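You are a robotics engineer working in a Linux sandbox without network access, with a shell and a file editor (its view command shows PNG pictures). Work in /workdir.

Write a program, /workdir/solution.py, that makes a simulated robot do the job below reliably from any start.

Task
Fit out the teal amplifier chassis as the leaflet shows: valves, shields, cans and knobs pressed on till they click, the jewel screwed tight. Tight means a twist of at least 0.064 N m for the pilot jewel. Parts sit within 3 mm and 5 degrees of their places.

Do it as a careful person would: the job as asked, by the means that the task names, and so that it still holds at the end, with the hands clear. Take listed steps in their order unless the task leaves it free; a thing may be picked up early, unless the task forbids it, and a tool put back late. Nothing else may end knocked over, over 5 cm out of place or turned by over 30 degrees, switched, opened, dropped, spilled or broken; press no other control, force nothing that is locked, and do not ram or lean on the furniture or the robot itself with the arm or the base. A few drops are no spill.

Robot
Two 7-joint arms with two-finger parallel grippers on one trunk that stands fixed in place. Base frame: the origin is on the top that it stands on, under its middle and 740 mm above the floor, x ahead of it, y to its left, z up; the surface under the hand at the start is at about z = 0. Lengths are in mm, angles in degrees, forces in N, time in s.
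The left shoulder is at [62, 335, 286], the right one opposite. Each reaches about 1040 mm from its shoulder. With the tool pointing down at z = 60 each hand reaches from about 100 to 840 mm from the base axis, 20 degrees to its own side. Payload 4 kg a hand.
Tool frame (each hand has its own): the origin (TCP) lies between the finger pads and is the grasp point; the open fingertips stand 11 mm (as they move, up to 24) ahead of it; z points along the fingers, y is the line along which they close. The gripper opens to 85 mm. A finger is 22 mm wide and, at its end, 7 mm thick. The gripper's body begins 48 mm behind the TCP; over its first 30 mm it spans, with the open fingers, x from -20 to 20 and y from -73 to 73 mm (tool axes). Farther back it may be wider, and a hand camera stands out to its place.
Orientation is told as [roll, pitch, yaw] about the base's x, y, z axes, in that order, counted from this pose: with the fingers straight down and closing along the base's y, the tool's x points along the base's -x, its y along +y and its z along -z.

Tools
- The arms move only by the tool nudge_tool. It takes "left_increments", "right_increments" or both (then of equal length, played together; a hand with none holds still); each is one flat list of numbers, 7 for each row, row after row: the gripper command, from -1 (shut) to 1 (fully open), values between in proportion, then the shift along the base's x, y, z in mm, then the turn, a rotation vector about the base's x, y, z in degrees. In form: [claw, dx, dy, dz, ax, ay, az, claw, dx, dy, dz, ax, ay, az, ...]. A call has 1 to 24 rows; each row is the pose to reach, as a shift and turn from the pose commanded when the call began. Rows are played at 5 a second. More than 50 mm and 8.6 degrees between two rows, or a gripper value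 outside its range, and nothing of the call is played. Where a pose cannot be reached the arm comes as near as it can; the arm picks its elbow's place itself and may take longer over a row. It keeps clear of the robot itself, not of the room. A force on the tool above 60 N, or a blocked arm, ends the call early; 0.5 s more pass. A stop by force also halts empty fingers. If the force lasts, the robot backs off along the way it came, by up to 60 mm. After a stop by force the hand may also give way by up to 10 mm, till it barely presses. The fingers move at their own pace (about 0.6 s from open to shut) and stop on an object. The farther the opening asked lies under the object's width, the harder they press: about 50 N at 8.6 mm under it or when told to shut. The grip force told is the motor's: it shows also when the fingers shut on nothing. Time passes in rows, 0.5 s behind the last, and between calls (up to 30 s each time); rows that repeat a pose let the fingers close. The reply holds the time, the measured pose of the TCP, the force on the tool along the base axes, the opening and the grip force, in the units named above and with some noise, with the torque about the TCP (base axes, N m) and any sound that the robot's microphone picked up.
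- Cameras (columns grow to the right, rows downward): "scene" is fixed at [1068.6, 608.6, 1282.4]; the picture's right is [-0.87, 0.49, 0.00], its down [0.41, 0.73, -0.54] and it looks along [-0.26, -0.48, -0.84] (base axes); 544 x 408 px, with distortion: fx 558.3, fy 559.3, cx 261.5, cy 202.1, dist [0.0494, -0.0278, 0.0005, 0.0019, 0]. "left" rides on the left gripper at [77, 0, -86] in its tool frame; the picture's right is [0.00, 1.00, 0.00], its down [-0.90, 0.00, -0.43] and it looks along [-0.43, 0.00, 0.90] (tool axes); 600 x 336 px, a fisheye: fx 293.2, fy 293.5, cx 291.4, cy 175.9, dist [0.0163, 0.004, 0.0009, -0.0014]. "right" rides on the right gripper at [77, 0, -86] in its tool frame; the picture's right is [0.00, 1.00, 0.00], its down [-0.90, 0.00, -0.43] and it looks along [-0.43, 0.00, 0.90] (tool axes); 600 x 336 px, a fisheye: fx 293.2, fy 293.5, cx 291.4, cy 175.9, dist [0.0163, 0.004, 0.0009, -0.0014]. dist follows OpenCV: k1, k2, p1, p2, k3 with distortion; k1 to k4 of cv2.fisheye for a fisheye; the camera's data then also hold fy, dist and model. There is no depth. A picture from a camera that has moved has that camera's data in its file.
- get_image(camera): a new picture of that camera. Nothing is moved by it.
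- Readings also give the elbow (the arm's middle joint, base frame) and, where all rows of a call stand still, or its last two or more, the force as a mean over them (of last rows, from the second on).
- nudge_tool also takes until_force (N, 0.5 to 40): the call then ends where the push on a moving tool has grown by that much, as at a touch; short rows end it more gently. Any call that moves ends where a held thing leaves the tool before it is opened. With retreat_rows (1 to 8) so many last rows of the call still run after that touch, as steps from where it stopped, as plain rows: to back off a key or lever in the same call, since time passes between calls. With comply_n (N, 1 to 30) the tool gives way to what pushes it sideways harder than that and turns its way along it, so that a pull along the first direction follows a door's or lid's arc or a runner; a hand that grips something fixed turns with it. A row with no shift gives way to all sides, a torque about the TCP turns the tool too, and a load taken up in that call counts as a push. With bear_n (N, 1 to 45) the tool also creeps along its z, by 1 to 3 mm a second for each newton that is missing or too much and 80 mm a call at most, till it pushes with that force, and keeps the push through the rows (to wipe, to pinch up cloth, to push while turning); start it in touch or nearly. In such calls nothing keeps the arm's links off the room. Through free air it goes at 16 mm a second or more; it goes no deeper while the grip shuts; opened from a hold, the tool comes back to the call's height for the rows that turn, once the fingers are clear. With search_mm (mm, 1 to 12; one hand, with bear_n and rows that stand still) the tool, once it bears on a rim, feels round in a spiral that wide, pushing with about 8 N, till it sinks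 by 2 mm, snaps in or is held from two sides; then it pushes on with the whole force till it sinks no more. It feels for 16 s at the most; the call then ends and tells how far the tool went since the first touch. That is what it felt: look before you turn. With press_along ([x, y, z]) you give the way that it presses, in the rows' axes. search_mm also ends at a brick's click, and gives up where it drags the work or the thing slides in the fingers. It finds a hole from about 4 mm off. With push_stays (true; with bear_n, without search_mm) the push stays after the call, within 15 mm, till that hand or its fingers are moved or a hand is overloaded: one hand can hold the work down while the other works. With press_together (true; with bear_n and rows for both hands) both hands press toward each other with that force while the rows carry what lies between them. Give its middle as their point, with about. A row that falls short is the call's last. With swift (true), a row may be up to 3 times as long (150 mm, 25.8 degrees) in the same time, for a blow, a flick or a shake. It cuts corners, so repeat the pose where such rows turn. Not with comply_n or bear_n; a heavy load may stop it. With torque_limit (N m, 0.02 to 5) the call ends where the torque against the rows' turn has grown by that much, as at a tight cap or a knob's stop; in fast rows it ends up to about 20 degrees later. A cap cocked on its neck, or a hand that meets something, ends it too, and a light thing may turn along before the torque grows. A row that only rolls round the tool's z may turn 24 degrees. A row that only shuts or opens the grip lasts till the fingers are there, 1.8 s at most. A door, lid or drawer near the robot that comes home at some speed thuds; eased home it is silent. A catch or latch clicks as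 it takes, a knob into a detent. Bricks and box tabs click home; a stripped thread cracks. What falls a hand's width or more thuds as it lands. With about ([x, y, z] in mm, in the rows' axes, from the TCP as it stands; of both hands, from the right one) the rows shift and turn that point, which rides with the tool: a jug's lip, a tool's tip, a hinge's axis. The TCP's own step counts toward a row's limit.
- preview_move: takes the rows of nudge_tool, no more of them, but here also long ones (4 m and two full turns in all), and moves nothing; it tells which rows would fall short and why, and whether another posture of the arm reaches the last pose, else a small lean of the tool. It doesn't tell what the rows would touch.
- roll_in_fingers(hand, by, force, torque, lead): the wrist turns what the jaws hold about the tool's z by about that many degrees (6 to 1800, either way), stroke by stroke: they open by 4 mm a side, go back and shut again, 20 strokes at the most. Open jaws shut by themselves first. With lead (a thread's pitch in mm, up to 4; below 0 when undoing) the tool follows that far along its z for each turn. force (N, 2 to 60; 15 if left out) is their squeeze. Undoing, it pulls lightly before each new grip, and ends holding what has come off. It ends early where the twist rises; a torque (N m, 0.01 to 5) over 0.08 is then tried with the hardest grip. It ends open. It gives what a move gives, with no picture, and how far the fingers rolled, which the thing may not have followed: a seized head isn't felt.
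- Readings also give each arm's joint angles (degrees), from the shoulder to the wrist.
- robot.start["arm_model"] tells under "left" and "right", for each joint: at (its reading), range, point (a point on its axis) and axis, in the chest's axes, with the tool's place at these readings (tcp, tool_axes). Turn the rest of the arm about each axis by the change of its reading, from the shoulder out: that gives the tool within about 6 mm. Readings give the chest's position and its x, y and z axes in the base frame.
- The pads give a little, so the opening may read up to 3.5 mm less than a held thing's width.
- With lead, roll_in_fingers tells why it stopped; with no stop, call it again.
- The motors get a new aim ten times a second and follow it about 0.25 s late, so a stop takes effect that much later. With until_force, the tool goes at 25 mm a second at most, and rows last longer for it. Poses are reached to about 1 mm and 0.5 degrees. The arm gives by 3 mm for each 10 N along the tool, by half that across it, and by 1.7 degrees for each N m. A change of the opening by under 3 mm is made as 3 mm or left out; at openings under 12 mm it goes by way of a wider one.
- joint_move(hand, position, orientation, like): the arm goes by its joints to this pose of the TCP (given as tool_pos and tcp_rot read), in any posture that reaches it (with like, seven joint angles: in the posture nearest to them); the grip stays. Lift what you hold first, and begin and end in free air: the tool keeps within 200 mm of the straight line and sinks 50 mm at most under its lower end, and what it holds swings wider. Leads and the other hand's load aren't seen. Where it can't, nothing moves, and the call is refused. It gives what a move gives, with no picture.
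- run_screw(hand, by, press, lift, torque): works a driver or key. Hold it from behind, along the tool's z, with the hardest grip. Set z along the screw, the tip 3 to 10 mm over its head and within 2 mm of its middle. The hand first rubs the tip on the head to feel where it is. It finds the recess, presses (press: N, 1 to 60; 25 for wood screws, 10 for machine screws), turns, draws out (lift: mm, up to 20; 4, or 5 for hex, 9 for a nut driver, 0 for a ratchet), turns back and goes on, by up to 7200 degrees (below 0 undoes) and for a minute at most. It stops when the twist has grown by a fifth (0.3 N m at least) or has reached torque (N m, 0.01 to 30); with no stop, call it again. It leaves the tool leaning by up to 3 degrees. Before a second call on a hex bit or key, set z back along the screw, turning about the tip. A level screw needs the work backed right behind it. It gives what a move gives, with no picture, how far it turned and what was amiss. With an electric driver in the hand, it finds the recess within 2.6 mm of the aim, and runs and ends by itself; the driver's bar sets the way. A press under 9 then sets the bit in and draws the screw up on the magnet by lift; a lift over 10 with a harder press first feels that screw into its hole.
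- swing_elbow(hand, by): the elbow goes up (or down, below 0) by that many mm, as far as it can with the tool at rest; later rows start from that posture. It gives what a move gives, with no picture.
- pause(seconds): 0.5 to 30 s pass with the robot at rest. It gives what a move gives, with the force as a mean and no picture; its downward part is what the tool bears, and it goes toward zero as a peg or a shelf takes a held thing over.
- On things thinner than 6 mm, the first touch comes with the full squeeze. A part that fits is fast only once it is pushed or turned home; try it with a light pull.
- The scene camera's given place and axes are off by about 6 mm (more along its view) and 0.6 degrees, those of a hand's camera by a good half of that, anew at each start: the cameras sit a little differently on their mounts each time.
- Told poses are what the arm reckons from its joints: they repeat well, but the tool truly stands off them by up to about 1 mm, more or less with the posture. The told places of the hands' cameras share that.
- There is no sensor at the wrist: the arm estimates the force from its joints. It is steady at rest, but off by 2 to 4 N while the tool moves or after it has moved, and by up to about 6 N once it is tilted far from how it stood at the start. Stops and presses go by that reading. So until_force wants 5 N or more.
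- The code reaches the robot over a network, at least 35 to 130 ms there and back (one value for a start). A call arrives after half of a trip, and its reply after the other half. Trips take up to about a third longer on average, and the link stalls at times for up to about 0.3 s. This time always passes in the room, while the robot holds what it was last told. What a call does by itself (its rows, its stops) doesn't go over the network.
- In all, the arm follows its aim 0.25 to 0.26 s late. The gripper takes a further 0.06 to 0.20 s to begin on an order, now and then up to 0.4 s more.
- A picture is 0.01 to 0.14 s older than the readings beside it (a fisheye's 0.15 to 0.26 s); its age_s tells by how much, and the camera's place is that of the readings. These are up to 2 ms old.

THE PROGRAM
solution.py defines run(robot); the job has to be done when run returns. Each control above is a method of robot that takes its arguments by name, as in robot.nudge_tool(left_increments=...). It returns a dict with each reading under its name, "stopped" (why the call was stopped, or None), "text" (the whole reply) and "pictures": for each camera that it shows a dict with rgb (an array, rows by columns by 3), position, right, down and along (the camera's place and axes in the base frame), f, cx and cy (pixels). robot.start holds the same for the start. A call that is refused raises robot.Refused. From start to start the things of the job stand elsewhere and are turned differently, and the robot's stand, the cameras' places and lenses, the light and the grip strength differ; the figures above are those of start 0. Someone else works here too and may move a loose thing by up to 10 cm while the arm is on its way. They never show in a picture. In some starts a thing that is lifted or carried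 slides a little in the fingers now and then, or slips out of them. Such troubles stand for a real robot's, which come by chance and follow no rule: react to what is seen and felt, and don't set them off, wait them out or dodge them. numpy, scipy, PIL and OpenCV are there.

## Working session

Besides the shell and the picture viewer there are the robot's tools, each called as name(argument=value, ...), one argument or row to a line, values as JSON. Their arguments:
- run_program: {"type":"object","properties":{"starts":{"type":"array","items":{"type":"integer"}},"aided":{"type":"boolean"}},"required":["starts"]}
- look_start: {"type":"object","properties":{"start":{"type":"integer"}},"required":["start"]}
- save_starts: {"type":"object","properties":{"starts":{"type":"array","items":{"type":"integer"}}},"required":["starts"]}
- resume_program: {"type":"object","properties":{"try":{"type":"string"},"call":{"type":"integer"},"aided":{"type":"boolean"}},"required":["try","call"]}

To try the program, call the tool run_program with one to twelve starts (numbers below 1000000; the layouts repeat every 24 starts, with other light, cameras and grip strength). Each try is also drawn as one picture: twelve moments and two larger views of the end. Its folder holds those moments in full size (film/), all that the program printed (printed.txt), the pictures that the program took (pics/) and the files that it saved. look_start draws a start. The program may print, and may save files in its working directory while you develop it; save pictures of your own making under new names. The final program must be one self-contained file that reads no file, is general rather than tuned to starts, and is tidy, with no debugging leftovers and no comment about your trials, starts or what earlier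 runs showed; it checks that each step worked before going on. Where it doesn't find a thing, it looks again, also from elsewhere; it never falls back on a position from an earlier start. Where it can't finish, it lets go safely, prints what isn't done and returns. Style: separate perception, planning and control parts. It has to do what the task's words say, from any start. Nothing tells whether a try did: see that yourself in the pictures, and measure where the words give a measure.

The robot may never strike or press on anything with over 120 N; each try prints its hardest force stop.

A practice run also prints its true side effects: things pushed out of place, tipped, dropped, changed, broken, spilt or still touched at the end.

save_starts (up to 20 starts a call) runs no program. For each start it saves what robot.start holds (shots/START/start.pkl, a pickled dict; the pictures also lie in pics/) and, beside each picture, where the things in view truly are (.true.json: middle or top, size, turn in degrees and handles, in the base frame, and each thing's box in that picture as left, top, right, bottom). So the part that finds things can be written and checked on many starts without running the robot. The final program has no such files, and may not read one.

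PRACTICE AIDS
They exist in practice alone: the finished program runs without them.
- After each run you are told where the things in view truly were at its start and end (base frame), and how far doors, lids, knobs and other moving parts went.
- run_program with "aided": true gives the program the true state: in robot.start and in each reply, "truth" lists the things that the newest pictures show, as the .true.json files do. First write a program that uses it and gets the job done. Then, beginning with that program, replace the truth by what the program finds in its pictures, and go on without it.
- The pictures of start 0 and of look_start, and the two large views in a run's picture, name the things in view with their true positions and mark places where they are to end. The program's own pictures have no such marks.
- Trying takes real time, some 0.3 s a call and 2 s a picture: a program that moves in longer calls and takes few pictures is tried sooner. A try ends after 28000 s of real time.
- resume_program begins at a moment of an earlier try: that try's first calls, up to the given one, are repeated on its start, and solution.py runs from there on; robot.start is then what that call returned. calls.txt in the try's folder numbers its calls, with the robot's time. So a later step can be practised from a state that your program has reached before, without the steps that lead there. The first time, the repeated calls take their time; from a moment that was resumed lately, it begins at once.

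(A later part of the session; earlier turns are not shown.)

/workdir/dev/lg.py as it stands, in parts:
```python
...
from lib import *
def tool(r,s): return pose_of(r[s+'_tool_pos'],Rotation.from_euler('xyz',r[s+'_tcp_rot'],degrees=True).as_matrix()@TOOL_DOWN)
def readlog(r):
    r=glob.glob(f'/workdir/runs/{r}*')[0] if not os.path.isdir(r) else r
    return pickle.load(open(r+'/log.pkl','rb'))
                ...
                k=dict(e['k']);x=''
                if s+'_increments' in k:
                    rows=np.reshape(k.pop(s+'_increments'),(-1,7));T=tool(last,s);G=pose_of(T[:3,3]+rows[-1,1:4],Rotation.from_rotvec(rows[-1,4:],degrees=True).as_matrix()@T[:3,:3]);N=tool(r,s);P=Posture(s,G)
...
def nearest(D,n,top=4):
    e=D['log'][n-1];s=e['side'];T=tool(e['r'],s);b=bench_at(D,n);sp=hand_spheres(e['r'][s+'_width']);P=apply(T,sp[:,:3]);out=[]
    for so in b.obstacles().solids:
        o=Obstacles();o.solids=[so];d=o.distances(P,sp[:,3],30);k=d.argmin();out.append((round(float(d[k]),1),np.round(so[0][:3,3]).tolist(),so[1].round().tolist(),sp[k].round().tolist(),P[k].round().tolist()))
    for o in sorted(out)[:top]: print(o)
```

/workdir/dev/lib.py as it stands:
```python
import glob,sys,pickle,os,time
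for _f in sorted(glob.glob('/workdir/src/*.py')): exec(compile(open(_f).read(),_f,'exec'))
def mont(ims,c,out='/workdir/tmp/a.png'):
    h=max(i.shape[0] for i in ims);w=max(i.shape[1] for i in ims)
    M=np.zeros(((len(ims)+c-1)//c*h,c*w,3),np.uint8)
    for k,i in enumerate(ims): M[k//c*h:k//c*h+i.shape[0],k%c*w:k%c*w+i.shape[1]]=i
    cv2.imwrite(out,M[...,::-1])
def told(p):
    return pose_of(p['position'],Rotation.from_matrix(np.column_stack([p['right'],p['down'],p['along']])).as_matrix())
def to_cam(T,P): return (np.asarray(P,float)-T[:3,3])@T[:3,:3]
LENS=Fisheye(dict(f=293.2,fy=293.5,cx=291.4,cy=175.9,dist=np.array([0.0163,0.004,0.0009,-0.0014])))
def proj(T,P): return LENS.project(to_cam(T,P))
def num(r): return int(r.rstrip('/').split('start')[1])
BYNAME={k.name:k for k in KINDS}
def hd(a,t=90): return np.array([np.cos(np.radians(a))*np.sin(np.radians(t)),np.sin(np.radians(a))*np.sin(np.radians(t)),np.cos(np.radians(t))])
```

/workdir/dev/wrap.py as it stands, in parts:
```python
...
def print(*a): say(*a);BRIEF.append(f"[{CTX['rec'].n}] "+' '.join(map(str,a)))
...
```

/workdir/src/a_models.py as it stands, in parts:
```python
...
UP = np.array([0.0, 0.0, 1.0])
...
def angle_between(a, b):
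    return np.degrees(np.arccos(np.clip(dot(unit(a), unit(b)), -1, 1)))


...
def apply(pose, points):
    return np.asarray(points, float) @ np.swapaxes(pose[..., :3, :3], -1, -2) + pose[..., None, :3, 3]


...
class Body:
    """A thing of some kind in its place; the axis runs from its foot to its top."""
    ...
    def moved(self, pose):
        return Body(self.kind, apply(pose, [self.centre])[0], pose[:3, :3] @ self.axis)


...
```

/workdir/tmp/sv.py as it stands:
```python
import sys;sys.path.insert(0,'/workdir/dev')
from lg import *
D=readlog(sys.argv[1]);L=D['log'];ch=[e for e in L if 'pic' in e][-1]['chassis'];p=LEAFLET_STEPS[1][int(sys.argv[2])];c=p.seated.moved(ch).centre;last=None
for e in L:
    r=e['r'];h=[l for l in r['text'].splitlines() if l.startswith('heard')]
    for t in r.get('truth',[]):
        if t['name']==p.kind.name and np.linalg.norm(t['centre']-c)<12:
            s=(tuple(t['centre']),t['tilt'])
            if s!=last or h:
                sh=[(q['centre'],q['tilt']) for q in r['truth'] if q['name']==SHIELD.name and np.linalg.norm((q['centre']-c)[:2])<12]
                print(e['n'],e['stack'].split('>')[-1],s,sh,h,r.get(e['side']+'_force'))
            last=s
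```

```bash
cd /workdir/dev && cat > ../tmp/hs.py <<'EOF'
import sys;sys.path.insert(0,'/workdir/dev')
from lg import *
for r in sorted(glob.glob(f'/workdir/runs/{sys.argv[1]}*')):
    if not os.path.exists(r+'/log.pkl'): continue
    D=readlog(r);out=[]
    for e in D['log']:
        h=[l[7:] for l in e['r']['text'].splitlines() if l.startswith('heard') and l!='heard: snap']
        st=e['r'].get('stopped') or ''
        if h or (st and 'as much as was asked' not in st and 'torque' not in st and 'dab' not in e['stack']): out.append(f"   {e['n']} {e['side'][0]} {e['stack']} {h} {st[:110]}")
    print(r[-11:],*out,sep='\n')
EOF
python3 ../tmp/hs.py 032; python3 ../tmp/hs.py 027 | grep -i "pop\|start"; python3 ../tmp/sv.py 032_start70 1 | cut -c1-150 | tail -12
```

```text
032_start59
   530 l pick [] stopped in row 4 (left hand): the held thing left the tool; the commanded pose is now the measured one
   613 l pick [] stopped in row 4 (left hand): the held thing left the tool; the commanded pose is now the measured one
   1055 r press_on>leave_on_mount>let_go ['pop'] 
032_start61
   694 l recover>free_hand>set_down [] stopped in row 8 (left hand): the arm was blocked (forearm on something outside); the commanded pose is now th
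   695 l recover>free_hand>set_down [] stopped in row 9 (left hand): the arm was blocked (forearm on something outside); the commanded pose is now th
   1269 r press_on>leave_on_mount>let_go ['pop'] 
032_start62
   811 l press_on>leave_on_mount>let_go [] stopped in row 2 (left hand): the force on the tool passed its limit at 60 N (the readings are from after the 
032_start63
   236 r find_mouth>line_up>travel [] stopped in row 10 (right hand): the held thing left the tool; the commanded pose is now the measured one
   641 l survey>look>travel [] stopped in row 20 (left hand): the force on the tool passed its limit at 60 N (the readings are from after the
032_start64
   696 r set_down>travel [] stopped in row 14 (right hand): the held thing left the tool; the commanded pose is now the measured one
032_start65
032_start66
032_start67
   362 l inspect>look>travel [] stopped in row 16 (left hand): the arm was blocked (forearm on something outside); the commanded pose is now t
   426 l set_down>travel [] stopped in row 14 (left hand): the held thing left the tool; the commanded pose is now the measured one
   539 r press_on [] stopped in row 3 (right hand): the held thing left the tool; the commanded pose is now the measured one
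   726 l press_on [] stopped in row 3 (left hand): the arm was blocked (hand on something outside); the commanded pose is now the m
   921 l pick [] stopped in row 4 (left hand): the held thing left the tool; the commanded pose is now the measured one
032_start68
   750 r press_on>leave_on_mount>let_go ['pop'] 
   770 l set_down>travel [] stopped in row 7 (left hand): the held thing left the tool; the commanded pose is now the measured one
032_start69
   139 r press_on [] stopped in row 1 (right hand): the force on the tool passed its limit at 60 N (the readings are from after the
   540 r recover>free_hand>set_down [] stopped in row 8 (right hand): the arm was blocked (forearm on something outside); the commanded pose is now t
   541 r recover>free_hand>set_down [] stopped in row 1 (right hand): the arm was blocked (forearm on something outside); the commanded pose is now t
   542 r recover>free_hand>set_down>let_go ['thud, thud'] 
   543 r recover>free_hand>set_down>let_go ['thud, thud, thud'] 
032_start70
   488 r press_on>leave_on_mount>let_go ['pop'] 
   1010 l press_on>leave_on_mount>let_go ['pop'] 
032_start71
027_start48
027_start49
   894 l press_on>leave_on_mount>let_go ['pop'] 
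027_start50
   1051 l press_on>leave_on_mount>let_go ['pop'] 
027_start51
027_start52
027_start53
027_start54
027_start55
027_start56
027_start57
027_start58
   826 l press_on>leave_on_mount>let_go ['pop'] 
027_start60
768 dab ((618.0, -14.0, 86.0), 0) [([619.0, -14.0, 88.0], 0)] [] [-4.0, -3.7, 16.6]
790 press_on ((618.0, -14.0, 86.0), 0) [([619.0, -14.0, 88.0], 0)] ['heard: snap'] [-6.3, -4.9, 22.7]
847 press_on ((618.0, -14.0, 86.0), 0) [([619.0, -14.0, 88.0], 0)] ['heard: snap'] [-4.5, -3.4, 33.9]
938 press_on ((618.0, -14.0, 86.0), 0) [([619.0, -14.0, 88.0], 0)] ['heard: snap'] [-6.1, -3.3, 33.5]
973 press_on ((619.0, -14.0, 86.0), 0) [([619.0, -14.0, 88.0], 0)] [] [-6.9, -5.1, 23.0]
975 press_on ((619.0, -14.0, 86.0), 0) [([619.0, -14.0, 88.0], 0)] ['heard: snap'] [-7.5, -5.4, 32.2]
1009 press_on ((619.0, -14.0, 86.0), 0) [([619.0, -14.0, 88.0], 0)] ['heard: snap'] [-7.7, 4.1, 33.1]
1010 let_go ((618.0, -14.0, 86.0), 0) [([618.0, -15.0, 97.0], 5)] ['heard: pop'] [-1.2, -0.4, 1.0]
1011 let_go ((619.0, -14.0, 86.0), 0) [([620.0, -13.0, 96.0], 0)] [] [1.0, -0.8, 1.4]
1034 pick ((619.0, -14.0, 86.0), 1) [([620.0, -13.0, 162.0], 1)] [] [-0.4, -1.4, 0.1]
1071 press_on ((619.0, -14.0, 86.0), 1) [] ['heard: snap'] [-6.0, -5.8, 16.8]
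1211 press_on ((619.0, -14.0, 86.0), 1) [] ['heard: snap'] [-5.4, -2.9, 33.1]
```

```bash
cd /workdir && python3 dev/export.py nets/n6.pkl && cat dev/export.py | head -40; cat dev/mktask.py | head -120
```

```text
79605
"""export.py net.pkl -> src/z_weights.py"""
import sys,pickle,lzma,base64,numpy as np
W,B=pickle.load(open(sys.argv[1],'rb'));fine=len(sys.argv)>2;data=b''
for k,(w,b) in enumerate(zip(W,B)):
    q=np.sqrt((w**2).mean())/(5 if 0<k<len(W)-4 else 24)
    u=np.unique(np.abs(w));d=np.diff(u)
    if len(u)<130: q=d.min()
    elif fine: q=np.abs(w).max()/127
    data+=np.r_[q,b].astype('<f4').tobytes()+np.clip(np.round(w/q),-127,127).astype('i1').tobytes()
t=base64.b85encode(lzma.compress(data,filters=[dict(id=lzma.FILTER_LZMA2,lc=0,lp=0,pb=0,preset=9)])).decode()
open('/workdir/src/z_weights.py','w').write('\n\n# The network\'s weights in steps of a size per layer, packed by LZMA and written in base 85.\nWEIGHTS = """\n'+'\n'.join(t[i:i+120] for i in range(0,len(t),120))+'\n"""\n');print(len(t))
"""mktask.py runs...: labelled pictures of aided task runs -> data/<run>.pkl"""
from lg import *
from label import *
from mkdata import pack,shift,leaf
from calib import calib
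from scipy.optimize import linear_sum_assignment as lsa
SC=pickle.load(open('/workdir/tmp/scenes.pkl','rb'))
def place_of(k,xy): return [p for st in LEAFLET_STEPS for p in st if p.kind.name==k and p.xy==xy][0]
def cal_of(r,P):
    f=r+'/cal.pkl'
    if not os.path.exists(f):
        sh=[dict(e['pic'],rgb=rgb_of(e),side=e['side'],truth=e['r']['truth']) for e in P if 'get_to_know_bench>circle' in e['stack']]
        c=calib(sh);pickle.dump({k:c[k] for k in('mount','chassis','med','n')},open(f,'wb'))
    return pickle.load(open(f,'rb'))
def scenes(r,D=None):
    """for each picture: (entry, camera pose, chassis, bodies with .w weights, unsure bodies, held body in tool frame)"""
    D=D or readlog(r);n=num(r)%24;P=[e for e in D['log'] if 'pic' in e];c=cal_of(r,P)
    known=collections.defaultdict(dict)
    for e in P:
        for k,p,a,su,ev in e['loose']: known[k][tuple(p.round(2))]=(p,a,e['n'])
    state=[dict(name=k,centre=np.array(p,float),axis=a,ok=ok,tilt=angle_between(a,UP),first=True) for k,p,a,ok in SC[n]]
    ch0=P[0]['r']['truth'][0];out=[];holds=collections.defaultdict(list)
    for e in P:
        T=e['r']['truth'];ch=c['chassis'];tc=[t for t in T if 'chassis' in t['name']]
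        if tc:
            d=np.subtract(tc[0]['centre'],ch0['centre'])
            if np.linalg.norm(d)>3 or abs(wrap(tc[0]['yaw']-ch0['yaw']))>1: ch=level_pose(*tc[0]['centre'][:2],tc[0]['yaw'])
            else: ch=shifted(ch,.7*d)
        for kind in PART_KINDS:
            A=[s for s in state if s['name']==kind.name];B=[t for t in T if t['name']==kind.name]
            for s in A: s['now']=False
            if not B: continue
            for i,j in zip(*lsa(np.sqrt(np.linalg.norm(np.array([s['centre'] for s in A])[:,None]-[t['centre'] for t in B],axis=-1)))):
                s,t=A[i],B[j];p=np.array(t['centre']);s['now']=True
                if np.linalg.norm(p-s['centre'])<2.1 and abs(t['tilt']-s['tilt'])<3 and s['ok']: s['centre']=p;continue
                s['first']=False;near=sorted([(np.linalg.norm(q-p)+abs(angle_between(a,UP)-t['tilt'])/3,m,a) for q,a,m in known[kind.name].values() if m>e['n']-40 and np.linalg.norm(q-p)<25],key=lambda x:x[0])
                ax,ok=UP,t['tilt']<3
                if not ok and near:
                    a=near[0][2]
                    if abs(t['tilt']-90)<5: ax=max((hd(t['yaw']+k,t['tilt']) for k in(90,-90)),key=lambda q:q@a);ok=ax@a>.93
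                    else: ax=hd(heading_of(a),t['tilt']);ok=near[0][0]<4
                s.update(centre=p,axis=ax,ok=ok,tilt=t['tilt'])
        bodies=[];unsure=[];held=None;rest=list(state)
        for k,xy in e['fitted']:
            b=place_of(k,xy).seated.moved(ch);b.w=1.5;bodies.append(b);A=[s for s in rest if s['name']==k]
            s=min(A,key=lambda s:np.linalg.norm(s['centre']-b.centre)*s['now']+20*(not s['now']));rest=[q for q in rest if q is not s]
            if s['now'] and np.linalg.norm(s['centre']-b.centre)>3: unsure.append(b)
        if e['held']:
            h=Body(BYNAME[e['held'][0]],*e['held'][1:3]);w=h.moved(e['tool']);A=[s for s in rest if s['name']==h.kind.name]
            s=min(A,key=lambda s:np.linalg.norm(s['centre']-w.centre)*s['now']+45*(not s['now']))
            if h.kind.width-6<e['width']:
                rest=[q for q in rest if q is not s];ok=True
                if s['now']:
                    h.centre=apply(np.linalg.inv(e['tool']),[s['centre']])[0];ok=abs(s['tilt']-w.tilt)<3.6 and abs(h.centre[1])<3;h.centre[1]=0
                    s['ok']=False
                else: s.update(centre=w.centre,ok=False,first=False);ok=h.kind is JEWEL
                held=h;held.ok=ok;holds[(e['side'],h.kind.name,round(e['held'][2][0],3),round(e['held'][2][2],3))].append(h)
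        for s in rest:
            if s['name']==JEWEL.name and not s['now'] and not s['first']:
                q=[x for x in e['loose'] if x[0]==JEWEL.name]
                if q: s.update(centre=q[0][1],axis=q[0][2],ok=q[0][4]>0)
            b=Body(BYNAME[s['name']],s['centre'],s['axis']);b.w=.35 if s['first'] else 3 if s['tilt']<3 and b.kind not in(KNOB,JEWEL) else 1.;bodies.append(b)
            if not s['ok']: unsure.append(b)
        plugs=[t for t in T if 'patch plug' in t['name']];fx=fixed_bodies(ch,np.add((640,10),shift[n]))
        if any(min(np.linalg.norm(b.centre-t['centre']) for b in fx if b.kind is LEAD_PLUG)>9 for t in plugs): break
        out.append([e,told(e['pic'])@c['mount'][e['side']],ch,bodies+fx,unsure,held])
    for H in holds.values():
        C=np.array([h.centre for h in H])
        for h,p in zip(H,C): h.centre=C[np.linalg.norm(C-p,axis=1)<2.2].mean(0)
    return out,c
if __name__=='__main__':
  for r in sys.argv[1:]:
    n=num(r)%24;S,c=scenes(r);out=[];seen=[];mat=np.add((640,10),shift[n]);nh=nu=0
    for e,T,ch,B,un,held in S:
        key=(len(e['fitted']),e['held'] and e['held'][0])
        if sum(k==key and np.linalg.norm(t[:3]-T[:3])<12 for k,t in seen)>0: continue
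        if 'survey' in e['stack'] and sum(k==key for k,t in seen)>45: continue
        seen.append((key,T))
        if held: b=held.moved(e['tool']);b.w=1.2;B=B+[b];un=un+([] if held.ok else [b]);nh+=held.ok
        rgb=rgb_of(e);ids,table=render(T,rgb,B,ch,mat,leaf[n],finger_mask(LENS,c['mount'][e['side']],e['width'],(336,600)),un);nu+=len(un)>0
        cen=np.array([proj(T,b.centre) for b in B]);w=np.ones(len(table),'f4')
        for j in range(3,len(table)):
            b=B[np.argmin(np.linalg.norm(cen-table[j,1:3],axis=1))];w[j]=getattr(b,'w',.7)*(5 if held and b is B[-1] else 1)
        out.append(pack(rgb,ids,np.column_stack([table,w])))
    pickle.dump(out,open(f'/workdir/data/{os.path.basename(r)}.pkl','wb'));print(r[-11:],len(S),len(out),'held',nh,'with unsure',nu,'cal',c['n'],round(c['med'],2),flush=True)
```

```bash
cd /workdir/dev && cat > ../tmp/pop.py <<'EOF'
import sys;sys.path.insert(0,'/workdir/dev')
from lg import *
for r,n in (('032_start59',1055),('032_start61',1269),('032_start68',750),('032_start70',488),('032_start70',1010),('027_start49',894),('027_start50',1051),('027_start58',826),('032_start62',811)):
    D=readlog(r);L=D['log'];s=L[n-1]['side'];pe=[e for e in L[:n] if 'pic' in e][-1];ch=pe['chassis']
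    print(r,n,pe['held'][0],'lean',angle_between(tool(L[n-1]['r'],s)[:3,2],-UP).round(),'at',apply(np.linalg.inv(ch),[Body(BYNAME[pe['held'][0]],*pe['held'][1:3]).moved(tool(L[n-2]['r'],s)).centre]).round(1),'y in chassis',(ch[:3,:3].T@tool(L[n-1]['r'],s)[:3,1]).round(2))
    for e in L[n-3:n+1]:
        rr=e['r'];k=e['k'].get(s+'_increments');print('   ',e['n'],np.round(rr[s+'_tool_pos'],1),np.round(rr[s+'_force']),rr[s+'_width'],np.round(k[-7:],1) if k else '',[l for l in rr['text'].splitlines() if l.startswith('heard')])
    A=L[n-2]['r']['truth']
    for m in (n-1,n,n+8):
      for t in L[m]['r']['truth']:
        o=[q for q in A if q['name']==t['name']]
        if o:
            q=min(o,key=lambda q:np.linalg.norm(np.subtract(q['centre'],t['centre'])))
            if 0<np.linalg.norm(np.subtract(q['centre'],t['centre']))<20 and (abs(q['centre'][2]-t['centre'][2])>0 or q['tilt']!=t['tilt']): print('      ',m+1,t['name'],q['centre'],q['tilt'],'->',t['centre'],t['tilt'])
    nearest(D,n,2)
EOF
python3 ../tmp/pop.py; cat ../src/c_kinematics.py | sed -n '/def hand_spheres/,$p'
```

```text
032_start59 1055 control knob lean 18.0 at [[ 73.2 -62.6  69.6]] y in chassis [ 0.51  0.86 -0.01]
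    1053 [674.   79.2  92.6] [-5. -4. 22.] 22.4 [-1.  -0.7 -0.5 -4.2  0.   0.   0. ] []
    1054 [673.5  79.   91.6] [-7. -5. 26.] 22.4 [-1.  -0.9 -0.7 -4.2  0.   0.   0. ] ['heard: snap']
    1055 [674.   78.9  91.1] [ 1. -1.  3.] 48.4 [ 0.1  2.1  1.2 19.4  1.  -0.7  0.1] ['heard: pop']
    1056 [673.7  78.7 136.2] [-0. -0.  2.] 48.4 [ 0.1  0.   0.  45.  -0.   0.  -0. ] ['heard: snap']
(0.6, [612.0, 73.0, 88.0], [13.0, 31.0], [6.0, 47.0, -40.0, 8.0], [624.0, 87.0, 126.0])
(10.3, [615.0, 11.0, 34.0], [185.0, 100.0, 22.0], [10.0, 31.0, 21.0, 0.0], [646.0, 91.0, 68.0])
032_start61 1269 control knob lean 15.0 at [[ 72.2 -62.7  70.3]] y in chassis [ 0.17 -0.99 -0.02]
    1267 [463.2 -71.7  91. ] [-6. -6. 30.] 22.9 [-1.  -0.5 -0.3 -4.2  0.   0.   0. ] []
    1268 [462.6 -71.5  89.8] [-6. -5. 36.] 22.9 [-1.  -0.9 -0.5 -4.1  0.   0.   0. ] ['heard: snap']
    1269 [462.7 -71.8  89.5] [-1. -3. -1.] 48.4 [ 0.1  1.2  1.6 19.3 -0.  -0.2 -0. ] ['heard: pop']
    1270 [462.5 -71.7 134.5] [-0. -1. -1.] 48.4 [ 0.1  0.   0.  45.   0.   0.  -0. ] ['heard: snap']
       1269 valve shield [530.0, -76.0, 88.0] 0 -> [530.0, -77.0, 88.0] 2
       1269 control knob [464.0, -77.0, 70.0] 1 -> [465.0, -77.0, 70.0] 0
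       1270 control knob [464.0, -77.0, 70.0] 1 -> [465.0, -77.0, 70.0] 0
       1278 control knob [464.0, -77.0, 70.0] 1 -> [465.0, -77.0, 70.0] 0
(3.6, [528.0, -78.0, 88.0], [13.0, 31.0], [6.0, -43.0, -27.0, 7.0], [505.0, -71.0, 118.0])
(8.9, [537.0, -16.0, 34.0], [185.0, 100.0, 22.0], [-10.0, 31.0, 21.0, 0.0], [432.0, -67.0, 66.0])
032_start68 750 valve shield lean 61.0 at [[62.   1.1 86.4]] y in chassis [ 0.91 -0.41 -0.01]
    748 [ 516.4 -116.6   86.8] [-5.  1. 33.] 26.9 [-1.  -0.6 -0.  -4.2  0.   0.   0. ] []
    749 [ 516.3 -116.6   84.5] [-3.  1. 37.] 26.9 [-1.  -0.7  0.2 -4.2  0.   0.   0. ] ['heard: snap']
    750 [ 515.9 -116.2   84.3] [-1. -1.  1.] 41.2 [-0.   1.9 -0.  17.  -0.4 -1.5 -0.3] ['heard: pop']
    751 [ 516.5 -116.9  130. ] [-0.  2.  3.] 41.2 [-0.  0.  0. 45. -0. -0.  0.] []
       750 small valve [537.0, -63.0, 86.0] 0 -> [538.0, -63.0, 86.0] 2
       750 valve shield [537.0, -63.0, 88.0] 0 -> [540.0, -63.0, 95.0] 5
       751 small valve [537.0, -63.0, 86.0] 0 -> [538.0, -63.0, 86.0] 2
       751 valve shield [537.0, -63.0, 88.0] 0 -> [537.0, -63.0, 89.0] 0
       759 small valve [537.0, -63.0, 86.0] 0 -> [538.0, -63.0, 86.0] 2
       759 valve shield [537.0, -63.0, 88.0] 0 -> [537.0, -63.0, 89.0] 0
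(0.2, [538.0, -63.0, 88.0], [13.0, 31.0], [6.0, -40.0, -26.0, 7.0], [519.0, -72.0, 102.0])
(1.1, [268.0, -20.0, 132.0], [6.0, 211.0, 148.0], [0.0, 0.0, -310.0, 51.0], [282.0, 20.0, 235.0])
032_start70 488 valve shield lean 15.0 at [[123.    0.6  87.9]] y in chassis [-1.   -0.08 -0.  ]
    486 [620.7  46.9  92.5] [-4. -4. 21.] 26.8 [-1.  -0.6 -0.4 -4.2  0.   0.   0. ] []
    487 [620.2  46.6  91.4] [-6. -6. 26.] 26.8 [-1.  -0.5 -0.4 -4.2  0.   0.   0. ] ['heard: snap']
    488 [621.1  46.   90.1] [ 0. -1.  1.] 35.5 [-0.2  2.7  0.8 17.5  0.2 -0.5  0.1] ['heard: pop']
    489 [620.6  45.9 135.6] [ 1. -0.  1.] 35.5 [-0.2  0.   0.  45.  -0.   0.   0. ] ['heard: snap']
(1.7, [617.0, -14.0, 88.0], [13.0, 31.0], [6.0, 41.0, -38.0, 8.0], [617.0, 5.0, 128.0])
(4.1, [555.0, 9.0, 120.0], [18.0, 31.0], [-46.0, 9.0, -95.0, 17.0], [552.0, 37.0, 170.0])
032_start70 1010 control knob lean 16.0 at [[ 73.  -63.4  70. ]] y in chassis [ 0.09 -1.    0.01]
    1008 [683.2  -4.3  92. ] [-7.  2. 27.] 22.8 [-1.  -0.7  0.3 -4.2  0.   0.   0. ] []
    1009 [683.1  -4.4  91. ] [-8.  4. 33.] 22.8 [-1.  -1.1  0.6 -4.2  0.   0.   0. ] ['heard: snap']
    1010 [682.9  -4.6  90.9] [-1. -0.  1.] 48.8 [ 0.1  3.2 -2.  24.6 -0.6 -0.5  0.2] ['heard: pop']
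    1011 [683.5  -5.1 135.9] [ 1. -1.  1.] 48.8 [ 0.1  0.   0.  45.   0.   0.   0. ] []
       1010 valve shield [619.0, -14.0, 88.0] 0 -> [618.0, -15.0, 97.0] 5
       1011 valve shield [619.0, -14.0, 88.0] 0 -> [620.0, -13.0, 96.0] 0
       1019 valve shield [619.0, -14.0, 88.0] 0 -> [620.0, -13.0, 96.0] 0
(4.2, [617.0, -14.0, 88.0], [13.0, 31.0], [-6.0, -43.0, -27.0, 7.0], [639.0, -3.0, 118.0])
(10.6, [614.0, -76.0, 34.0], [185.0, 100.0, 22.0], [10.0, -31.0, 21.0, 0.0], [652.0, -0.0, 68.0])
027_start49 894 control knob lean 2.0 at [[136.3 -62.1  68.5]] y in chassis [-0.01  1.    0.02]
    892 [429.3 -39.4  91. ] [-9.  6. 34.] 22.8 [-1.  -1.   0.9 -4.2  0.   0.   0. ] []
    893 [429.  -39.1  89. ] [-7.  4. 35.] 23.1 [-1.  -1.2  1.1 -3.2  0.   0.   0. ] ['heard: snap']
    894 [429.  -39.2  88.8] [-2.  1. -0.] 45.6 [ 0.1  3.3 -3.5 21.3 -0.6 -0.8 -0. ] ['heard: pop']
    895 [429.1 -38.9 134.1] [-3.  0. -2.] 45.9 [ 0.1  0.   0.  45.   0.   0.   0. ] []
       894 valve shield [442.0, -104.0, 88.0] 0 -> [443.0, -105.0, 90.0] 3
       895 valve shield [442.0, -104.0, 88.0] 0 -> [442.0, -104.0, 89.0] 0
       903 valve shield [442.0, -104.0, 88.0] 0 -> [442.0, -104.0, 89.0] 0
(4.1, [441.0, -104.0, 88.0], [13.0, 31.0], [6.0, 42.0, -26.0, 7.0], [434.0, -80.0, 116.0])
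(9.2, [565.0, -103.0, 34.0], [185.0, 100.0, 22.0], [-10.0, -29.0, 21.0, 0.0], [419.0, -10.0, 67.0])
027_start50 1051 control knob lean 15.0 at [[ 73.7 -62.3  69.8]] y in chassis [-0.03  1.    0.  ]
    1049 [620.7 142.   90.6] [-6.  3. 31.] 22.4 [-1.  -0.8  0.1 -4.2  0.   0.   0. ] []
    1050 [620.5 142.5  89.4] [-6.  4. 34.] 22.4 [-1.  -0.8  0.4 -4.2  0.   0.   0. ] ['heard: snap']
    1051 [621.2 143.1  89.6] [-1.  1. -2.] 41.1 [-0.   2.5  0.6 22.2 -0.5 -0.4 -0.2] ['heard: pop']
    1052 [621.  142.9 134.8] [-1.  2. -0.] 41.1 [-0.  0.  0. 45.  0.  0.  0.] ['heard: snap']
(4.1, [625.0, 78.0, 88.0], [13.0, 31.0], [-6.0, 44.0, -38.0, 8.0], [625.0, 100.0, 128.0])
(8.3, [687.0, 78.0, 34.0], [185.0, 100.0, 22.0], [10.0, -27.0, 22.0, 0.0], [626.0, 170.0, 66.0])
027_start58 826 control knob lean 17.0 at [[ 73.5 -61.5  69.7]] y in chassis [-0.01  1.   -0.02]
    824 [661.5 -43.5  92.9] [-5.  4. 16.] 22.4 [-1.  -0.5  0.7 -4.2  0.   0.   0. ] []
    825 [661.2 -43.4  91.7] [-6.  5. 20.] 22.4 [-1.  -0.7  0.7 -4.2  0.   0.   0. ] ['heard: snap']
    826 [661.4 -43.6  91. ] [1. 1. 0.] 38.4 [-0.1  1.1 -1.8 15.  -0.1 -0.7 -0. ] ['heard: pop']
    827 [660.9 -43.4 136.1] [ 2.  1. -2.] 38.4 [-0.1  0.   0.  45.   0.   0.  -0. ] ['heard: snap']
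       826 valve shield [657.0, 19.0, 88.0] 0 -> [658.0, 20.0, 88.0] 1
(3.0, [657.0, 20.0, 88.0], [13.0, 31.0], [-6.0, 42.0, -38.0, 8.0], [656.0, -0.0, 128.0])
(8.8, [595.0, 18.0, 34.0], [185.0, 100.0, 22.0], [10.0, 26.0, 22.0, 0.0], [658.0, -18.0, 66.0])
032_start62 811 control knob lean 16.0 at [[-51.9 -62.6  69.8]] y in chassis [ 0.19 -0.98  0.01]
    809 [646.8 -73.8  94.2] [-6.  3. 32.] 22.4 [-1.  -1.2  0.7 -4.2  0.   0.   0. ] []
    810 [646.6 -73.5  93.2] [-6.  4. 34.] 22.4 [-1.  -0.9  0.5 -3.4  0.   0.   0. ] ['heard: snap']
    811 [646.3 -71.6  83.4] [ 1.  1. -3.] 38.5 [-0.1  4.8 -3.2 31.  -1.2 -1.  -0.2] []
    812 [645.9 -71.5 128.6] [ 1. -1. -2.] 38.5 [-0.1  0.   0.  45.   0.  -0.  -0. ] []
(1.5, [596.0, -15.0, 34.0], [185.0, 100.0, 22.0], [10.0, -26.0, 22.0, 0.0], [621.0, -68.0, 59.0])
(3.1, [586.0, -86.0, 93.0], [16.0, 24.0], [-6.0, -42.0, -38.0, 8.0], [603.0, -67.0, 121.0])
def hand_spheres(opening, held=None):
    """Spheres (x, y, z, radius) in the tool frame that fill the fingers, the rest of the hand and what it holds."""
    tip, half = tip_ahead(opening), opening / 2
    finger = [(x, half + y, tip - 0.5, 0.5) for x in (-10.5, 0, 10.5) for y in (0.5, 6.5)]
    finger += [(x, half + 3.5, tip - back, 3.5) for x in (-7.5, 0, 7.5) for back in (4, 11, 18, 26, 34)]
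    finger += [(x, half + 9.5, tip - back, 3.5) for x in (-6, 6) for back in (11, 20, 30)]
    finger += [(x, half + 7, tip - 45, 7) for x in (-10, 10)] + [(x, half + 19, tip - 48, 7) for x in (-6, 6)]
    knuckle, rocker = np.array([half + 19, tip - 48]), np.array([50 + opening / 7.5, -66 - opening / 4])
    finger += [(x, *(knuckle + share * (rocker - knuckle)), 8 + 2 * share) for x in (-6, 6) for share in (0.25, 0.5, 0.75, 1)]
    finger += [(x, (half + 7) * (1 - share) + 13 * share, (tip - 45) * (1 - share) - 80 * share, 7)
               for x in (-12, 12) for share in (0.25, 0.5)]
    rest = [(0, y, -69, 21) for y in (-20, 0, 20)] + [(0, y, -92, 21) for y in (-26, 26)]
    rest += [(0, 0, -z, 40) for z in (128, 160, 195)] + [(0, 0, -z, 47) for z in (235, 275, 310)]
    rest += [(-46, y, -z, 13) for y in (-9, 9) for z in (95, 116)] + [(52, 0, -118, 13)]
    rest += [(x, y, -z, 14) for y in (-6, 6) for x, z in ((73, 102), (84, 96), (80, 114), (91, 108))]
    rest += [(66, y, -157, 19) for y in (-30, 0, 30)]
    spheres = finger + [(x, -y, z, r) for x, y, z, r in finger] + [(x, y, z, r + 4) for x, y, z, r in rest]
    if held:
        radius, length = held.kind.radius, held.kind.length
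        spheres += [(*centre, radius) for centre in held.at(np.linspace(0.6 * radius, length - 0.6 * radius, 7))]
    return np.array(spheres)


def is_open_above(poses, spheres, obstacles):
    """For each tool pose, whether nothing hangs over the hand, so that it can come and go straight from above."""
    return np.all([obstacles.gap(shifted(poses, UP * rise), spheres, 8) > rise / 40 for rise in range(40, 241, 40)], axis=0)


def arm_gap(side, poses, spheres, obstacles, enough=15.0):
    """For each tool pose, the least distance of the hand's spheres and of the arm from the obstacles."""
    posture = Posture(side, poses)
    gaps = [obstacles.gap(poses, spheres, enough)]
    for end, radius in ((posture.wrist, 62), (SHOULDERS[side], 78)):
        limb = posture.elbow[..., None, :] + np.arange(0, 0.81, 0.1)[:, None] * (end - posture.elbow)[..., None, :]
        gaps.append(obstacles.distances(limb, radius, enough).min(axis=-1))
    return np.min(gaps, axis=0)
```

```bash
cd /workdir/dev && python3 lg.py 032_start61 686 697 | cut -c1-330; echo; python3 lg.py 032_start67 360 363 t| cut -c1-420; echo; python3 lg.py 032_start63 638 642 | cut -c1-330
```

```text
686 l travel t1244 [517.1, -134.3, 176.0] [0, 20, 60]  J [29, 52, -18, 54, -6, 72, 82] F [0, -2, 0] w 26.7 {'hand': 'left', 'by': 35.00934912820412} 
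687 l PIC find_mouth>line_up>check_held
688 l dab t1246 [519.8, -130.8, 164.2] [0, 30, 60] rows 20 miss [-3.7, -8.1, 52.5] 30.3 model [636, -60, 79, 127] J [22, 54, -23, 58, -12, 67, 89] F [0, 0, 0] w 26.7 {'until_force': 8.0} stopped in row 7 (left hand): the force on the tool changed by as much as was asked; the commanded pose now lies on the row's line, as far alon
689 l travel t1250 [710.8, -6.4, 218.2] [-1, 60, 89] rows 14 miss [1.1, 0.2, 2.5] 0.4 model [658, -64, 73, 108] J [-6, 64, -35, 52, -32, 62, 97] F [-1, -1, 0] w 26.7  
690 l travel t1253 [708.1, -7.2, 77.8] [1, 60, 91] rows 13 miss [-1.6, -0.6, -1.9] 0.4 model [655, -68, 68, 120] J [-6, 76, -34, 54, -33, 55, 108] F [0, -1, 2] w 26.7  
691 l travel t1255 [708.3, -7.1, 77.7] [1, 60, 90]  J [3, 72, -8, 54, -60, 65, 118] F [1, -1, 2] w 26.7 {'hand': 'left', 'by': 30.841475856461045} 
692 l travel t1257 [709.8, -6.6, 79.5] [1, 60, 91] rows 6 miss [0.1, -0.0, -0.2] 0.4 model [655, -68, 68, 120] J [3, 72, -8, 54, -60, 65, 118] F [0, -1, 1] w 26.7  
693 l PIC recover>free_hand>set_down>check_held
694 l set_down t1259 [726.4, -1.7, 88.6] [-145, 84, -54] rows 8 miss [16.6, 2.8, 39.3] 6.3 model [712, -99, 94, 131] J [-5, 95, -25, 35, -70, 82, 131] F [5, 0, 2] w 26.7  stopped in row 8 (left hand): the arm was blocked (forearm on something outside); the commanded pose is now the measured one
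695 l set_down t1261 [729.6, -0.9, 93.9] [-144, 83, -54] rows 24 miss [13.4, 2.5, 39.3] 3.6 model [710, -98, 93, 131] J [-4, 96, -26, 33, -70, 83, 131] F [0, -2, 0] w 26.7 {'until_force': 8.0} stopped in row 9 (left hand): the arm was blocked (forearm on something outside); the commanded pose is now the measured one
696 l let_go t1262 [729.2, -0.9, 94.0] [-144, 83, -53] rows 2 miss [-0.4, 0.0, 0.1] 0.1 model [703, -96, 91, 132] J [-4, 96, -26, 34, -70, 83, 131] F [0, -1, 0] w 49.3  
697 l let_go t1264 [728.8, -1.0, 137.8] [-144, 83, -54] rows 4 miss [-0.4, -0.1, -1.2] 0.1 model [690, -96, 91, 132] J [-6, 90, -27, 40, -70, 81, 131] F [-1, 0, 0] w 49.3  

360 l travel t701 [618.6, 309.9, 111.9] [22, 13, -111]  J [20, 34, 22, 108, -26, 16, -48] F [1, 0, -1] w 41.6 {'hand': 'left', 'by': 31.18249031859159} 
    []
361 l PIC inspect>look
362 l travel t705 [600.4, 255.5, 80.6] [-41, 54, -179] rows 16 miss [4.2, -6.7, 23.5] 2.3 model [457, 86, 64, -135] J [78, 80, 69, 106, -11, 20, -59] F [2, 1, 1] w 41.6  stopped in row 16 (left hand): the arm was blocked (forearm on something outside); the commanded pose is now the measured one
    ["left joints allow a turn about the tool's z of: [300.0, -160.0]", 'the left forearm leant on something, up to 66 N', 'hardest press of base, trunk or arm so far: 65 N', 'stops so far: 1', 'stopped in row 16 (left hand): the arm was blocked (forearm on something outside); the commanded pose is now the measured one']
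363 l pick t708 [601.0, 253.7, 82.6] [-40, 54, -179] rows 2 miss [0.6, -1.8, 2.0] 0.3 model [458, 84, 64, -133] J [78, 80, 69, 106, -11, 20, -59] F [1, 1, -2] w 48.8  
    ["left joints allow a turn about the tool's z of: [300.0, -160.0]", 'the left forearm leant on something, up to 48 N', 'hardest press of base, trunk or arm so far: 65 N', 'stops so far: 1']

638 l PIC survey>look
639 l travel t1362 [267.0, 1.5, 286.4] [8, 16, -87] rows 23 miss [-0.1, 0.3, -0.8] 0.2 model [539, 12, 85, -163] J [69, 20, 2, 88, 12, 84, -162] F [-2, 0, -1] w 85.1  
640 l PIC survey>look
641 l travel t1367 [239.8, 134.6, 265.7] [-21, 24, -162] rows 22 miss [-1.2, -6.8, 76.8] 1.7 model [395, 23, 69, -108] J [65, 13, -9, 110, 23, 83, -105] F [-3, -2, -2] w 85.1  stopped in row 20 (left hand): the force on the tool passed its limit at 60 N (the readings are from after the stop); the commanded pose is now the me
642 l travel t1375 [299.0, 336.6, 505.7] [1, 0, 177] rows 17 miss [0.5, 0.8, 0.4] 0.5 model [580, -1, 111, 5] J [153, 8, 166, 77, -3, 112, 15] F [-2, -2, -1] w 85.1  
```

```bash
cd /workdir/dev && python3 lg.py 032_start67 533 541 | cut -c1-250; echo; python3 lg.py 032_start67 720 735 | cut -c1-250; echo; python3 lg.py 032_start69 131 143 | cut -c1-250; sed -n 1,55p ../src/c_kinematics.py
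```

```text
533 r press_on t1013 [583.6, 28.5, 143.9] [0, 0, 0] rows 3 miss [0.5, 0.4, 4.1] 0.1 model [656, 0, 73, -145] J [28, 54, -16, 54, 13, 74, 138] F [-2, 0, 5] w 16.4  
534 r press_on t1014 [584.0, 28.7, 143.9] [0, 0, 0] rows 3 miss [0.4, 0.2, 4.2] 0.2 model [656, 0, 73, -145] J [28, 53, -16, 54, 13, 74, 138] F [-2, -1, 10] w 16.4  
535 r press_on t1015 [584.6, 29.2, 143.7] [0, 0, 0] rows 3 miss [0.6, 0.5, 4.0] 0.1 model [655, 0, 73, -145] J [28, 54, -16, 54, 13, 74, 138] F [-3, -2, 16] w 16.8  
536 r press_on t1016 [584.9, 29.2, 143.6] [0, 0, 0] rows 3 miss [0.4, 0.1, 4.1] 0.2 model [656, 0, 73, -145] J [28, 53, -16, 54, 13, 74, 138] F [-4, -2, 20] w 16.8  
537 r press_on t1018 [585.7, 29.0, 143.4] [0, 0, 0] rows 3 miss [1.0, -0.0, 4.0] 0.1 model [655, 0, 72, -145] J [28, 54, -16, 54, 13, 74, 138] F [-4, -2, 26] w 17.2  
538 r press_on t1019 [584.1, 28.3, 142.7] [0, -1, 0] rows 3 miss [-1.3, -0.4, 3.5] 0.1 model [655, 0, 72, -145] J [28, 53, -16, 55, 14, 73, 138] F [-7, -4, 31] w 14.8  
539 r press_on t1020 [584.4, 28.0, 180.2] [0, -1, 0] rows 4 miss [-1.3, -1.1, -31.4] 0.4 model [673, 0, 81, -145] J [28, 51, -16, 52, 13, 78, 138] F [-1, 1, -3] w 16.4  stopped in row 3 (right hand): the held thing left the tool; the commanded pose i
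540 r travel t1025 [529.9, -278.1, 259.5] [0, 0, -94] rows 15 miss [-0.2, -0.3, -0.2] 0.3 model [549, 0, 71, -80] J [9, 24, 4, 85, -2, 71, 82] F [0, 0, 0] w 16.4  
541 r travel t1029 [480.2, -559.8, 309.8] [0, 0, 180] rows 15 miss [0.2, 0.2, -0.2] 0.3 model [582, 0, 80, -28] J [-11, 25, 29, 76, -12, 82, 39] F [0, 0, -1] w 16.4  

720 l dab t1313 [710.2, 23.8, 91.6] [0, 16, 165] rows 3 miss [1.0, -0.5, 3.1] 0.3 model [643, 4, 50, -14] J [23, 57, -9, 58, 14, 50, -19] F [-5, 4, 22] w 31.2  
721 l dab t1314 [710.2, 23.8, 91.6] [0, 16, 165] rows 3 miss [0.9, -0.6, 2.3] 0.2 model [642, 4, 49, -14] J [23, 56, -9, 59, 14, 50, -19] F [-5, 3, 24] w 31.2  
722 l dab t1315 [710.1, 23.9, 91.5] [0, 16, 165] rows 3 miss [0.7, -0.3, 2.0] 0.2 model [641, 4, 49, -14] J [23, 56, -9, 59, 14, 49, -19] F [-5, 3, 26] w 31.2  
723 l press_on t1316 [710.1, 23.9, 91.4] [0, 17, 165] rows 3 miss [0.8, -0.3, 4.1] 0.3 model [640, 4, 48, -14] J [23, 56, -9, 60, 14, 49, -19] F [-7, 5, 32] w 31.2  
724 l press_on t1317 [709.9, 24.0, 91.4] [0, 17, 165] rows 3 miss [1.2, -0.7, 4.2] 0.4 model [637, 4, 47, -14] J [23, 56, -9, 60, 14, 48, -19] F [-6, 4, 36] w 31.2  
725 l press_on t1318 [709.9, 23.9, 91.3] [0, 17, 165] rows 3 miss [1.0, -0.6, 3.1] 0.2 model [635, 4, 47, -14] J [23, 56, -9, 61, 14, 47, -19] F [-6, 5, 39] w 31.2  
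726 l press_on t1320 [709.8, 24.1, 91.6] [1, 18, 165] rows 3 miss [1.1, -0.5, 2.5] 0.3 model [634, 4, 46, -14] J [23, 56, -8, 61, 14, 47, -19] F [0, 1, 1] w 31.2  stopped in row 3 (left hand): the arm was blocked (hand on something outside); the comm
727 l let_go t1322 [709.8, 24.3, 90.5] [1, 18, 165] rows 2 miss [0.0, 0.2, -1.1] 0.0 model [634, 4, 46, -14] J [23, 56, -8, 61, 14, 47, -19] F [0, -1, -2] w 48.4  
728 l let_go t1323 [709.9, 24.1, 135.6] [1, 18, 165] rows 4 miss [0.1, -0.2, 0.1] 0.0 model [643, 4, 52, -14] J [22, 53, -9, 59, 13, 52, -18] F [1, 0, -1] w 48.4  
729 l travel t1325 [719.3, 19.4, 165.4] [0, 16, 135] rows 10 miss [-0.3, -0.1, 0.1] 0.2 model [673, -7, 63, 24] J [16, 56, -20, 48, 13, 63, 16] F [0, 0, -2] w 48.0  
730 l press_on t1327 [719.3, 19.4, 165.3] [0, 16, 135] rows 2 miss [0.0, 0.0, -0.1] 0.0 model [673, -6, 63, 24] J [16, 56, -20, 48, 13, 63, 16] F [1, 0, -2] w 19.2  
731 l press_on t1330 [720.6, 19.4, 144.8] [0, 16, 135] rows 17 miss [1.0, -0.1, 11.5] 0.2 model [666, -7, 58, 25] J [16, 57, -20, 49, 13, 61, 16] F [0, 0, 1] w 19.2 {'until_force': 8.0} stopped in row 16 (left hand): the force on the tool changed by 
732 l press_on t1332 [720.5, 19.4, 144.7] [0, 16, 135] rows 3 miss [-0.1, 0.0, 4.1] 0.2 model [668, -7, 60, 25] J [15, 57, -20, 49, 13, 60, 16] F [1, 0, 4] w 19.2  
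733 l press_on t1333 [720.7, 19.3, 144.6] [0, 16, 135] rows 3 miss [0.2, -0.1, 4.1] 0.1 model [667, -7, 59, 25] J [15, 57, -20, 50, 13, 60, 16] F [0, 1, 8] w 19.2  
734 l press_on t1334 [721.0, 18.4, 144.4] [0, 16, 135] rows 3 miss [0.3, -0.9, 4.0] 0.4 model [667, -7, 59, 25] J [15, 57, -20, 50, 13, 59, 15] F [0, 1, 12] w 19.2  
735 l press_on t1335 [721.9, 17.8, 144.2] [0, 17, 135] rows 3 miss [0.9, -0.6, 4.0] 0.2 model [665, -7, 58, 25] J [15, 57, -20, 50, 13, 59, 16] F [-2, 2, 16] w 19.2  

131 r dab t268 [543.0, -78.2, 108.9] [4, -63, -76] rows 3 miss [0.7, 2.1, 1.8] 0.8 model [652, -49, 99, -41] J [55, 70, 8, 56, 43, 95, 43] F [-2, 0, -2] w 31.9  stopped in row 3 (right hand): the force on the tool passed its limit at 60 N (the readin
132 r press_on t270 [543.1, -77.3, 108.1] [5, -63, -77] rows 3 miss [0.1, 0.9, 3.4] 0.7 model [652, -48, 98, -40] J [55, 69, 8, 57, 43, 95, 43] F [-5, 0, 2] w 31.9  
133 r press_on t271 [541.3, -75.7, 105.1] [5, -62, -76] rows 3 miss [-1.8, 1.6, 1.2] 1.0 model [651, -48, 98, -40] J [56, 69, 7, 58, 42, 94, 42] F [-12, -3, 11] w 31.9  
134 r press_on t272 [541.2, -76.0, 103.6] [6, -61, -76] rows 3 miss [1.6, 0.1, 2.7] 0.8 model [646, -48, 96, -39] J [56, 68, 7, 59, 43, 92, 42] F [-8, -1, 12] w 31.9  
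135 r press_on t273 [540.5, -76.1, 102.8] [7, -62, -76] rows 3 miss [0.1, -0.0, 3.4] 1.1 model [643, -48, 95, -39] J [56, 68, 7, 61, 43, 91, 41] F [-4, -3, 12] w 31.9  
136 r press_on t275 [538.8, -73.5, 102.2] [7, -62, -76] rows 3 miss [-1.7, 2.6, 3.6] 0.9 model [639, -48, 94, -38] J [57, 68, 7, 61, 44, 91, 41] F [-5, 4, 6] w 31.9  
137 r press_on t276 [538.7, -73.7, 102.1] [7, -62, -76] rows 3 miss [0.2, -0.8, 4.1] 0.5 model [639, -49, 94, -38] J [57, 68, 8, 62, 44, 91, 40] F [-9, -2, 9] w 31.9  
138 r press_on t277 [539.2, -74.0, 101.8] [8, -63, -76] rows 3 miss [1.4, -0.2, 3.9] 0.3 model [636, -49, 94, -37] J [57, 68, 8, 62, 44, 91, 40] F [-8, 2, 22] w 31.9  
139 r press_on t278 [539.3, -73.6, 102.1] [7, -63, -76] rows 3 miss [1.0, -0.1, 4.5] 0.4 model [636, -49, 94, -37] J [57, 68, 8, 61, 44, 91, 41] F [-7, 3, 6] w 31.9  stopped in row 1 (right hand): the force on the tool passed its limit at 60 N (the r
140 r let_go t279 [539.2, -73.7, 102.0] [7, -63, -76] rows 2 miss [-0.1, -0.1, -0.1] 0.2 model [638, -49, 95, -38] J [57, 68, 8, 61, 44, 91, 41] F [-2, 0, -2] w 54.7  
141 r let_go t281 [538.7, -73.9, 146.5] [7, -63, -76] rows 4 miss [-0.5, -0.2, -0.5] 0.0 model [635, -50, 97, -41] J [57, 64, 8, 62, 44, 93, 43] F [-3, 0, -2] w 54.7  
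142 r travel t285 [544.2, -85.1, 197.2] [30, 14, 180] rows 20 miss [0.4, 0.1, 0.7] 0.4 model [605, -30, 80, 56] J [55, 45, 23, 71, 16, 76, -46] F [-2, -1, -1] w 54.7  
143 r travel t290 [549.0, -97.9, 182.4] [0, 0, 60] rows 20 miss [-0.2, -0.9, -0.7] 0.2 model [580, 0, 66, 146] J [46, 41, 39, 78, -26, 70, -126] F [0, -1, 0] w 54.7  


# ======================================================================================
# Planning
# ======================================================================================

SHOULDERS = {"left": np.array([61.0, 333.0, 286.0]), "right": np.array([61.0, -333.0, 286.0])}
UPPER_ARM, FOREARM, WRIST_TO_TCP = 421.0, 314.3, 309.5
LONGEST_REACH = 728.0


class Posture:
    """The elbow-up posture of an arm for one tool pose or many.

    `least_bend` is what is left of the wrist's bend wherever the elbow swings; at zero the wrist may turn inside out.
    """

    def __init__(self, side, poses):
        z = poses[..., :3, 2]
        self.wrist = poses[..., :3, 3] - WRIST_TO_TCP * z
        span = self.wrist - SHOULDERS[side]
        self.reach = np.linalg.norm(span, axis=-1)
        along = np.minimum((UPPER_ARM ** 2 - FOREARM ** 2 + self.reach ** 2) / (2 * self.reach), UPPER_ARM)
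        level = unit(np.cross(UP, span))
        self.elbow = (SHOULDERS[side] + along[..., None] * unit(span)
                      + np.sqrt(UPPER_ARM ** 2 - along ** 2)[..., None] * np.cross(unit(span), level))
        forearm = unit(self.wrist - self.elbow)
        hinge = unit(np.cross(forearm, z))
        back = -poses[..., :3, 1]
        self.stoop = np.degrees(np.arcsin(dot(self.elbow - SHOULDERS[side], np.cross(level, UP)) / UPPER_ARM))
        self.sense = np.sign(SHOULDERS[side][1])
        self.ahead, self.across, self.heading = span[..., 0], -self.sense * poses[..., 1, 3], heading_of(span)
        self.fold = angle_between(self.elbow - SHOULDERS[side], forearm)
        self.swing = np.degrees(np.arctan2(dot(np.cross(level, hinge), forearm), dot(level, hinge)))
        self.bend = angle_between(forearm, z)
        self.least_bend = angle_between(span, z) - angle_between(span, forearm)
        self.twist = np.degrees(np.arctan2(dot(np.cross(hinge, back), z), dot(hinge, back)))

    @property
    def joints(self):
        return np.stack([-self.sense * self.heading, self.stoop, 0 * self.stoop, self.fold, self.sense * self.swing,
                         self.bend, self.sense * self.twist], axis=-1)

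    @property
    def ease(self):
        """Distance from the nearest limit, in degrees or thirds of a centimetre; below 0 is out of reach."""
        return np.min([(LONGEST_REACH - self.reach) / 3, (self.ahead - 90) / 3, (330 - self.across) / 3, self.stoop - 14,
                       135 - self.fold, 113 - self.bend, self.least_bend - 8, 168 - abs(self.twist)], axis=0)


def hand_spheres(opening, held=None):
    """Spheres (x, y, z, radius) in the tool frame that fill the fingers, the rest of the hand and what it holds."""
    tip, half = tip_ahead(opening), opening / 2
    finger = [(x, half + y, tip - 0.5, 0.5) for x in (-10.5, 0, 10.5) for y in (0.5, 6.5)]
    finger += [(x, half + 3.5, tip - back, 3.5) for x in (-7.5, 0, 7.5) for back in (4, 11, 18, 26, 34)]
```

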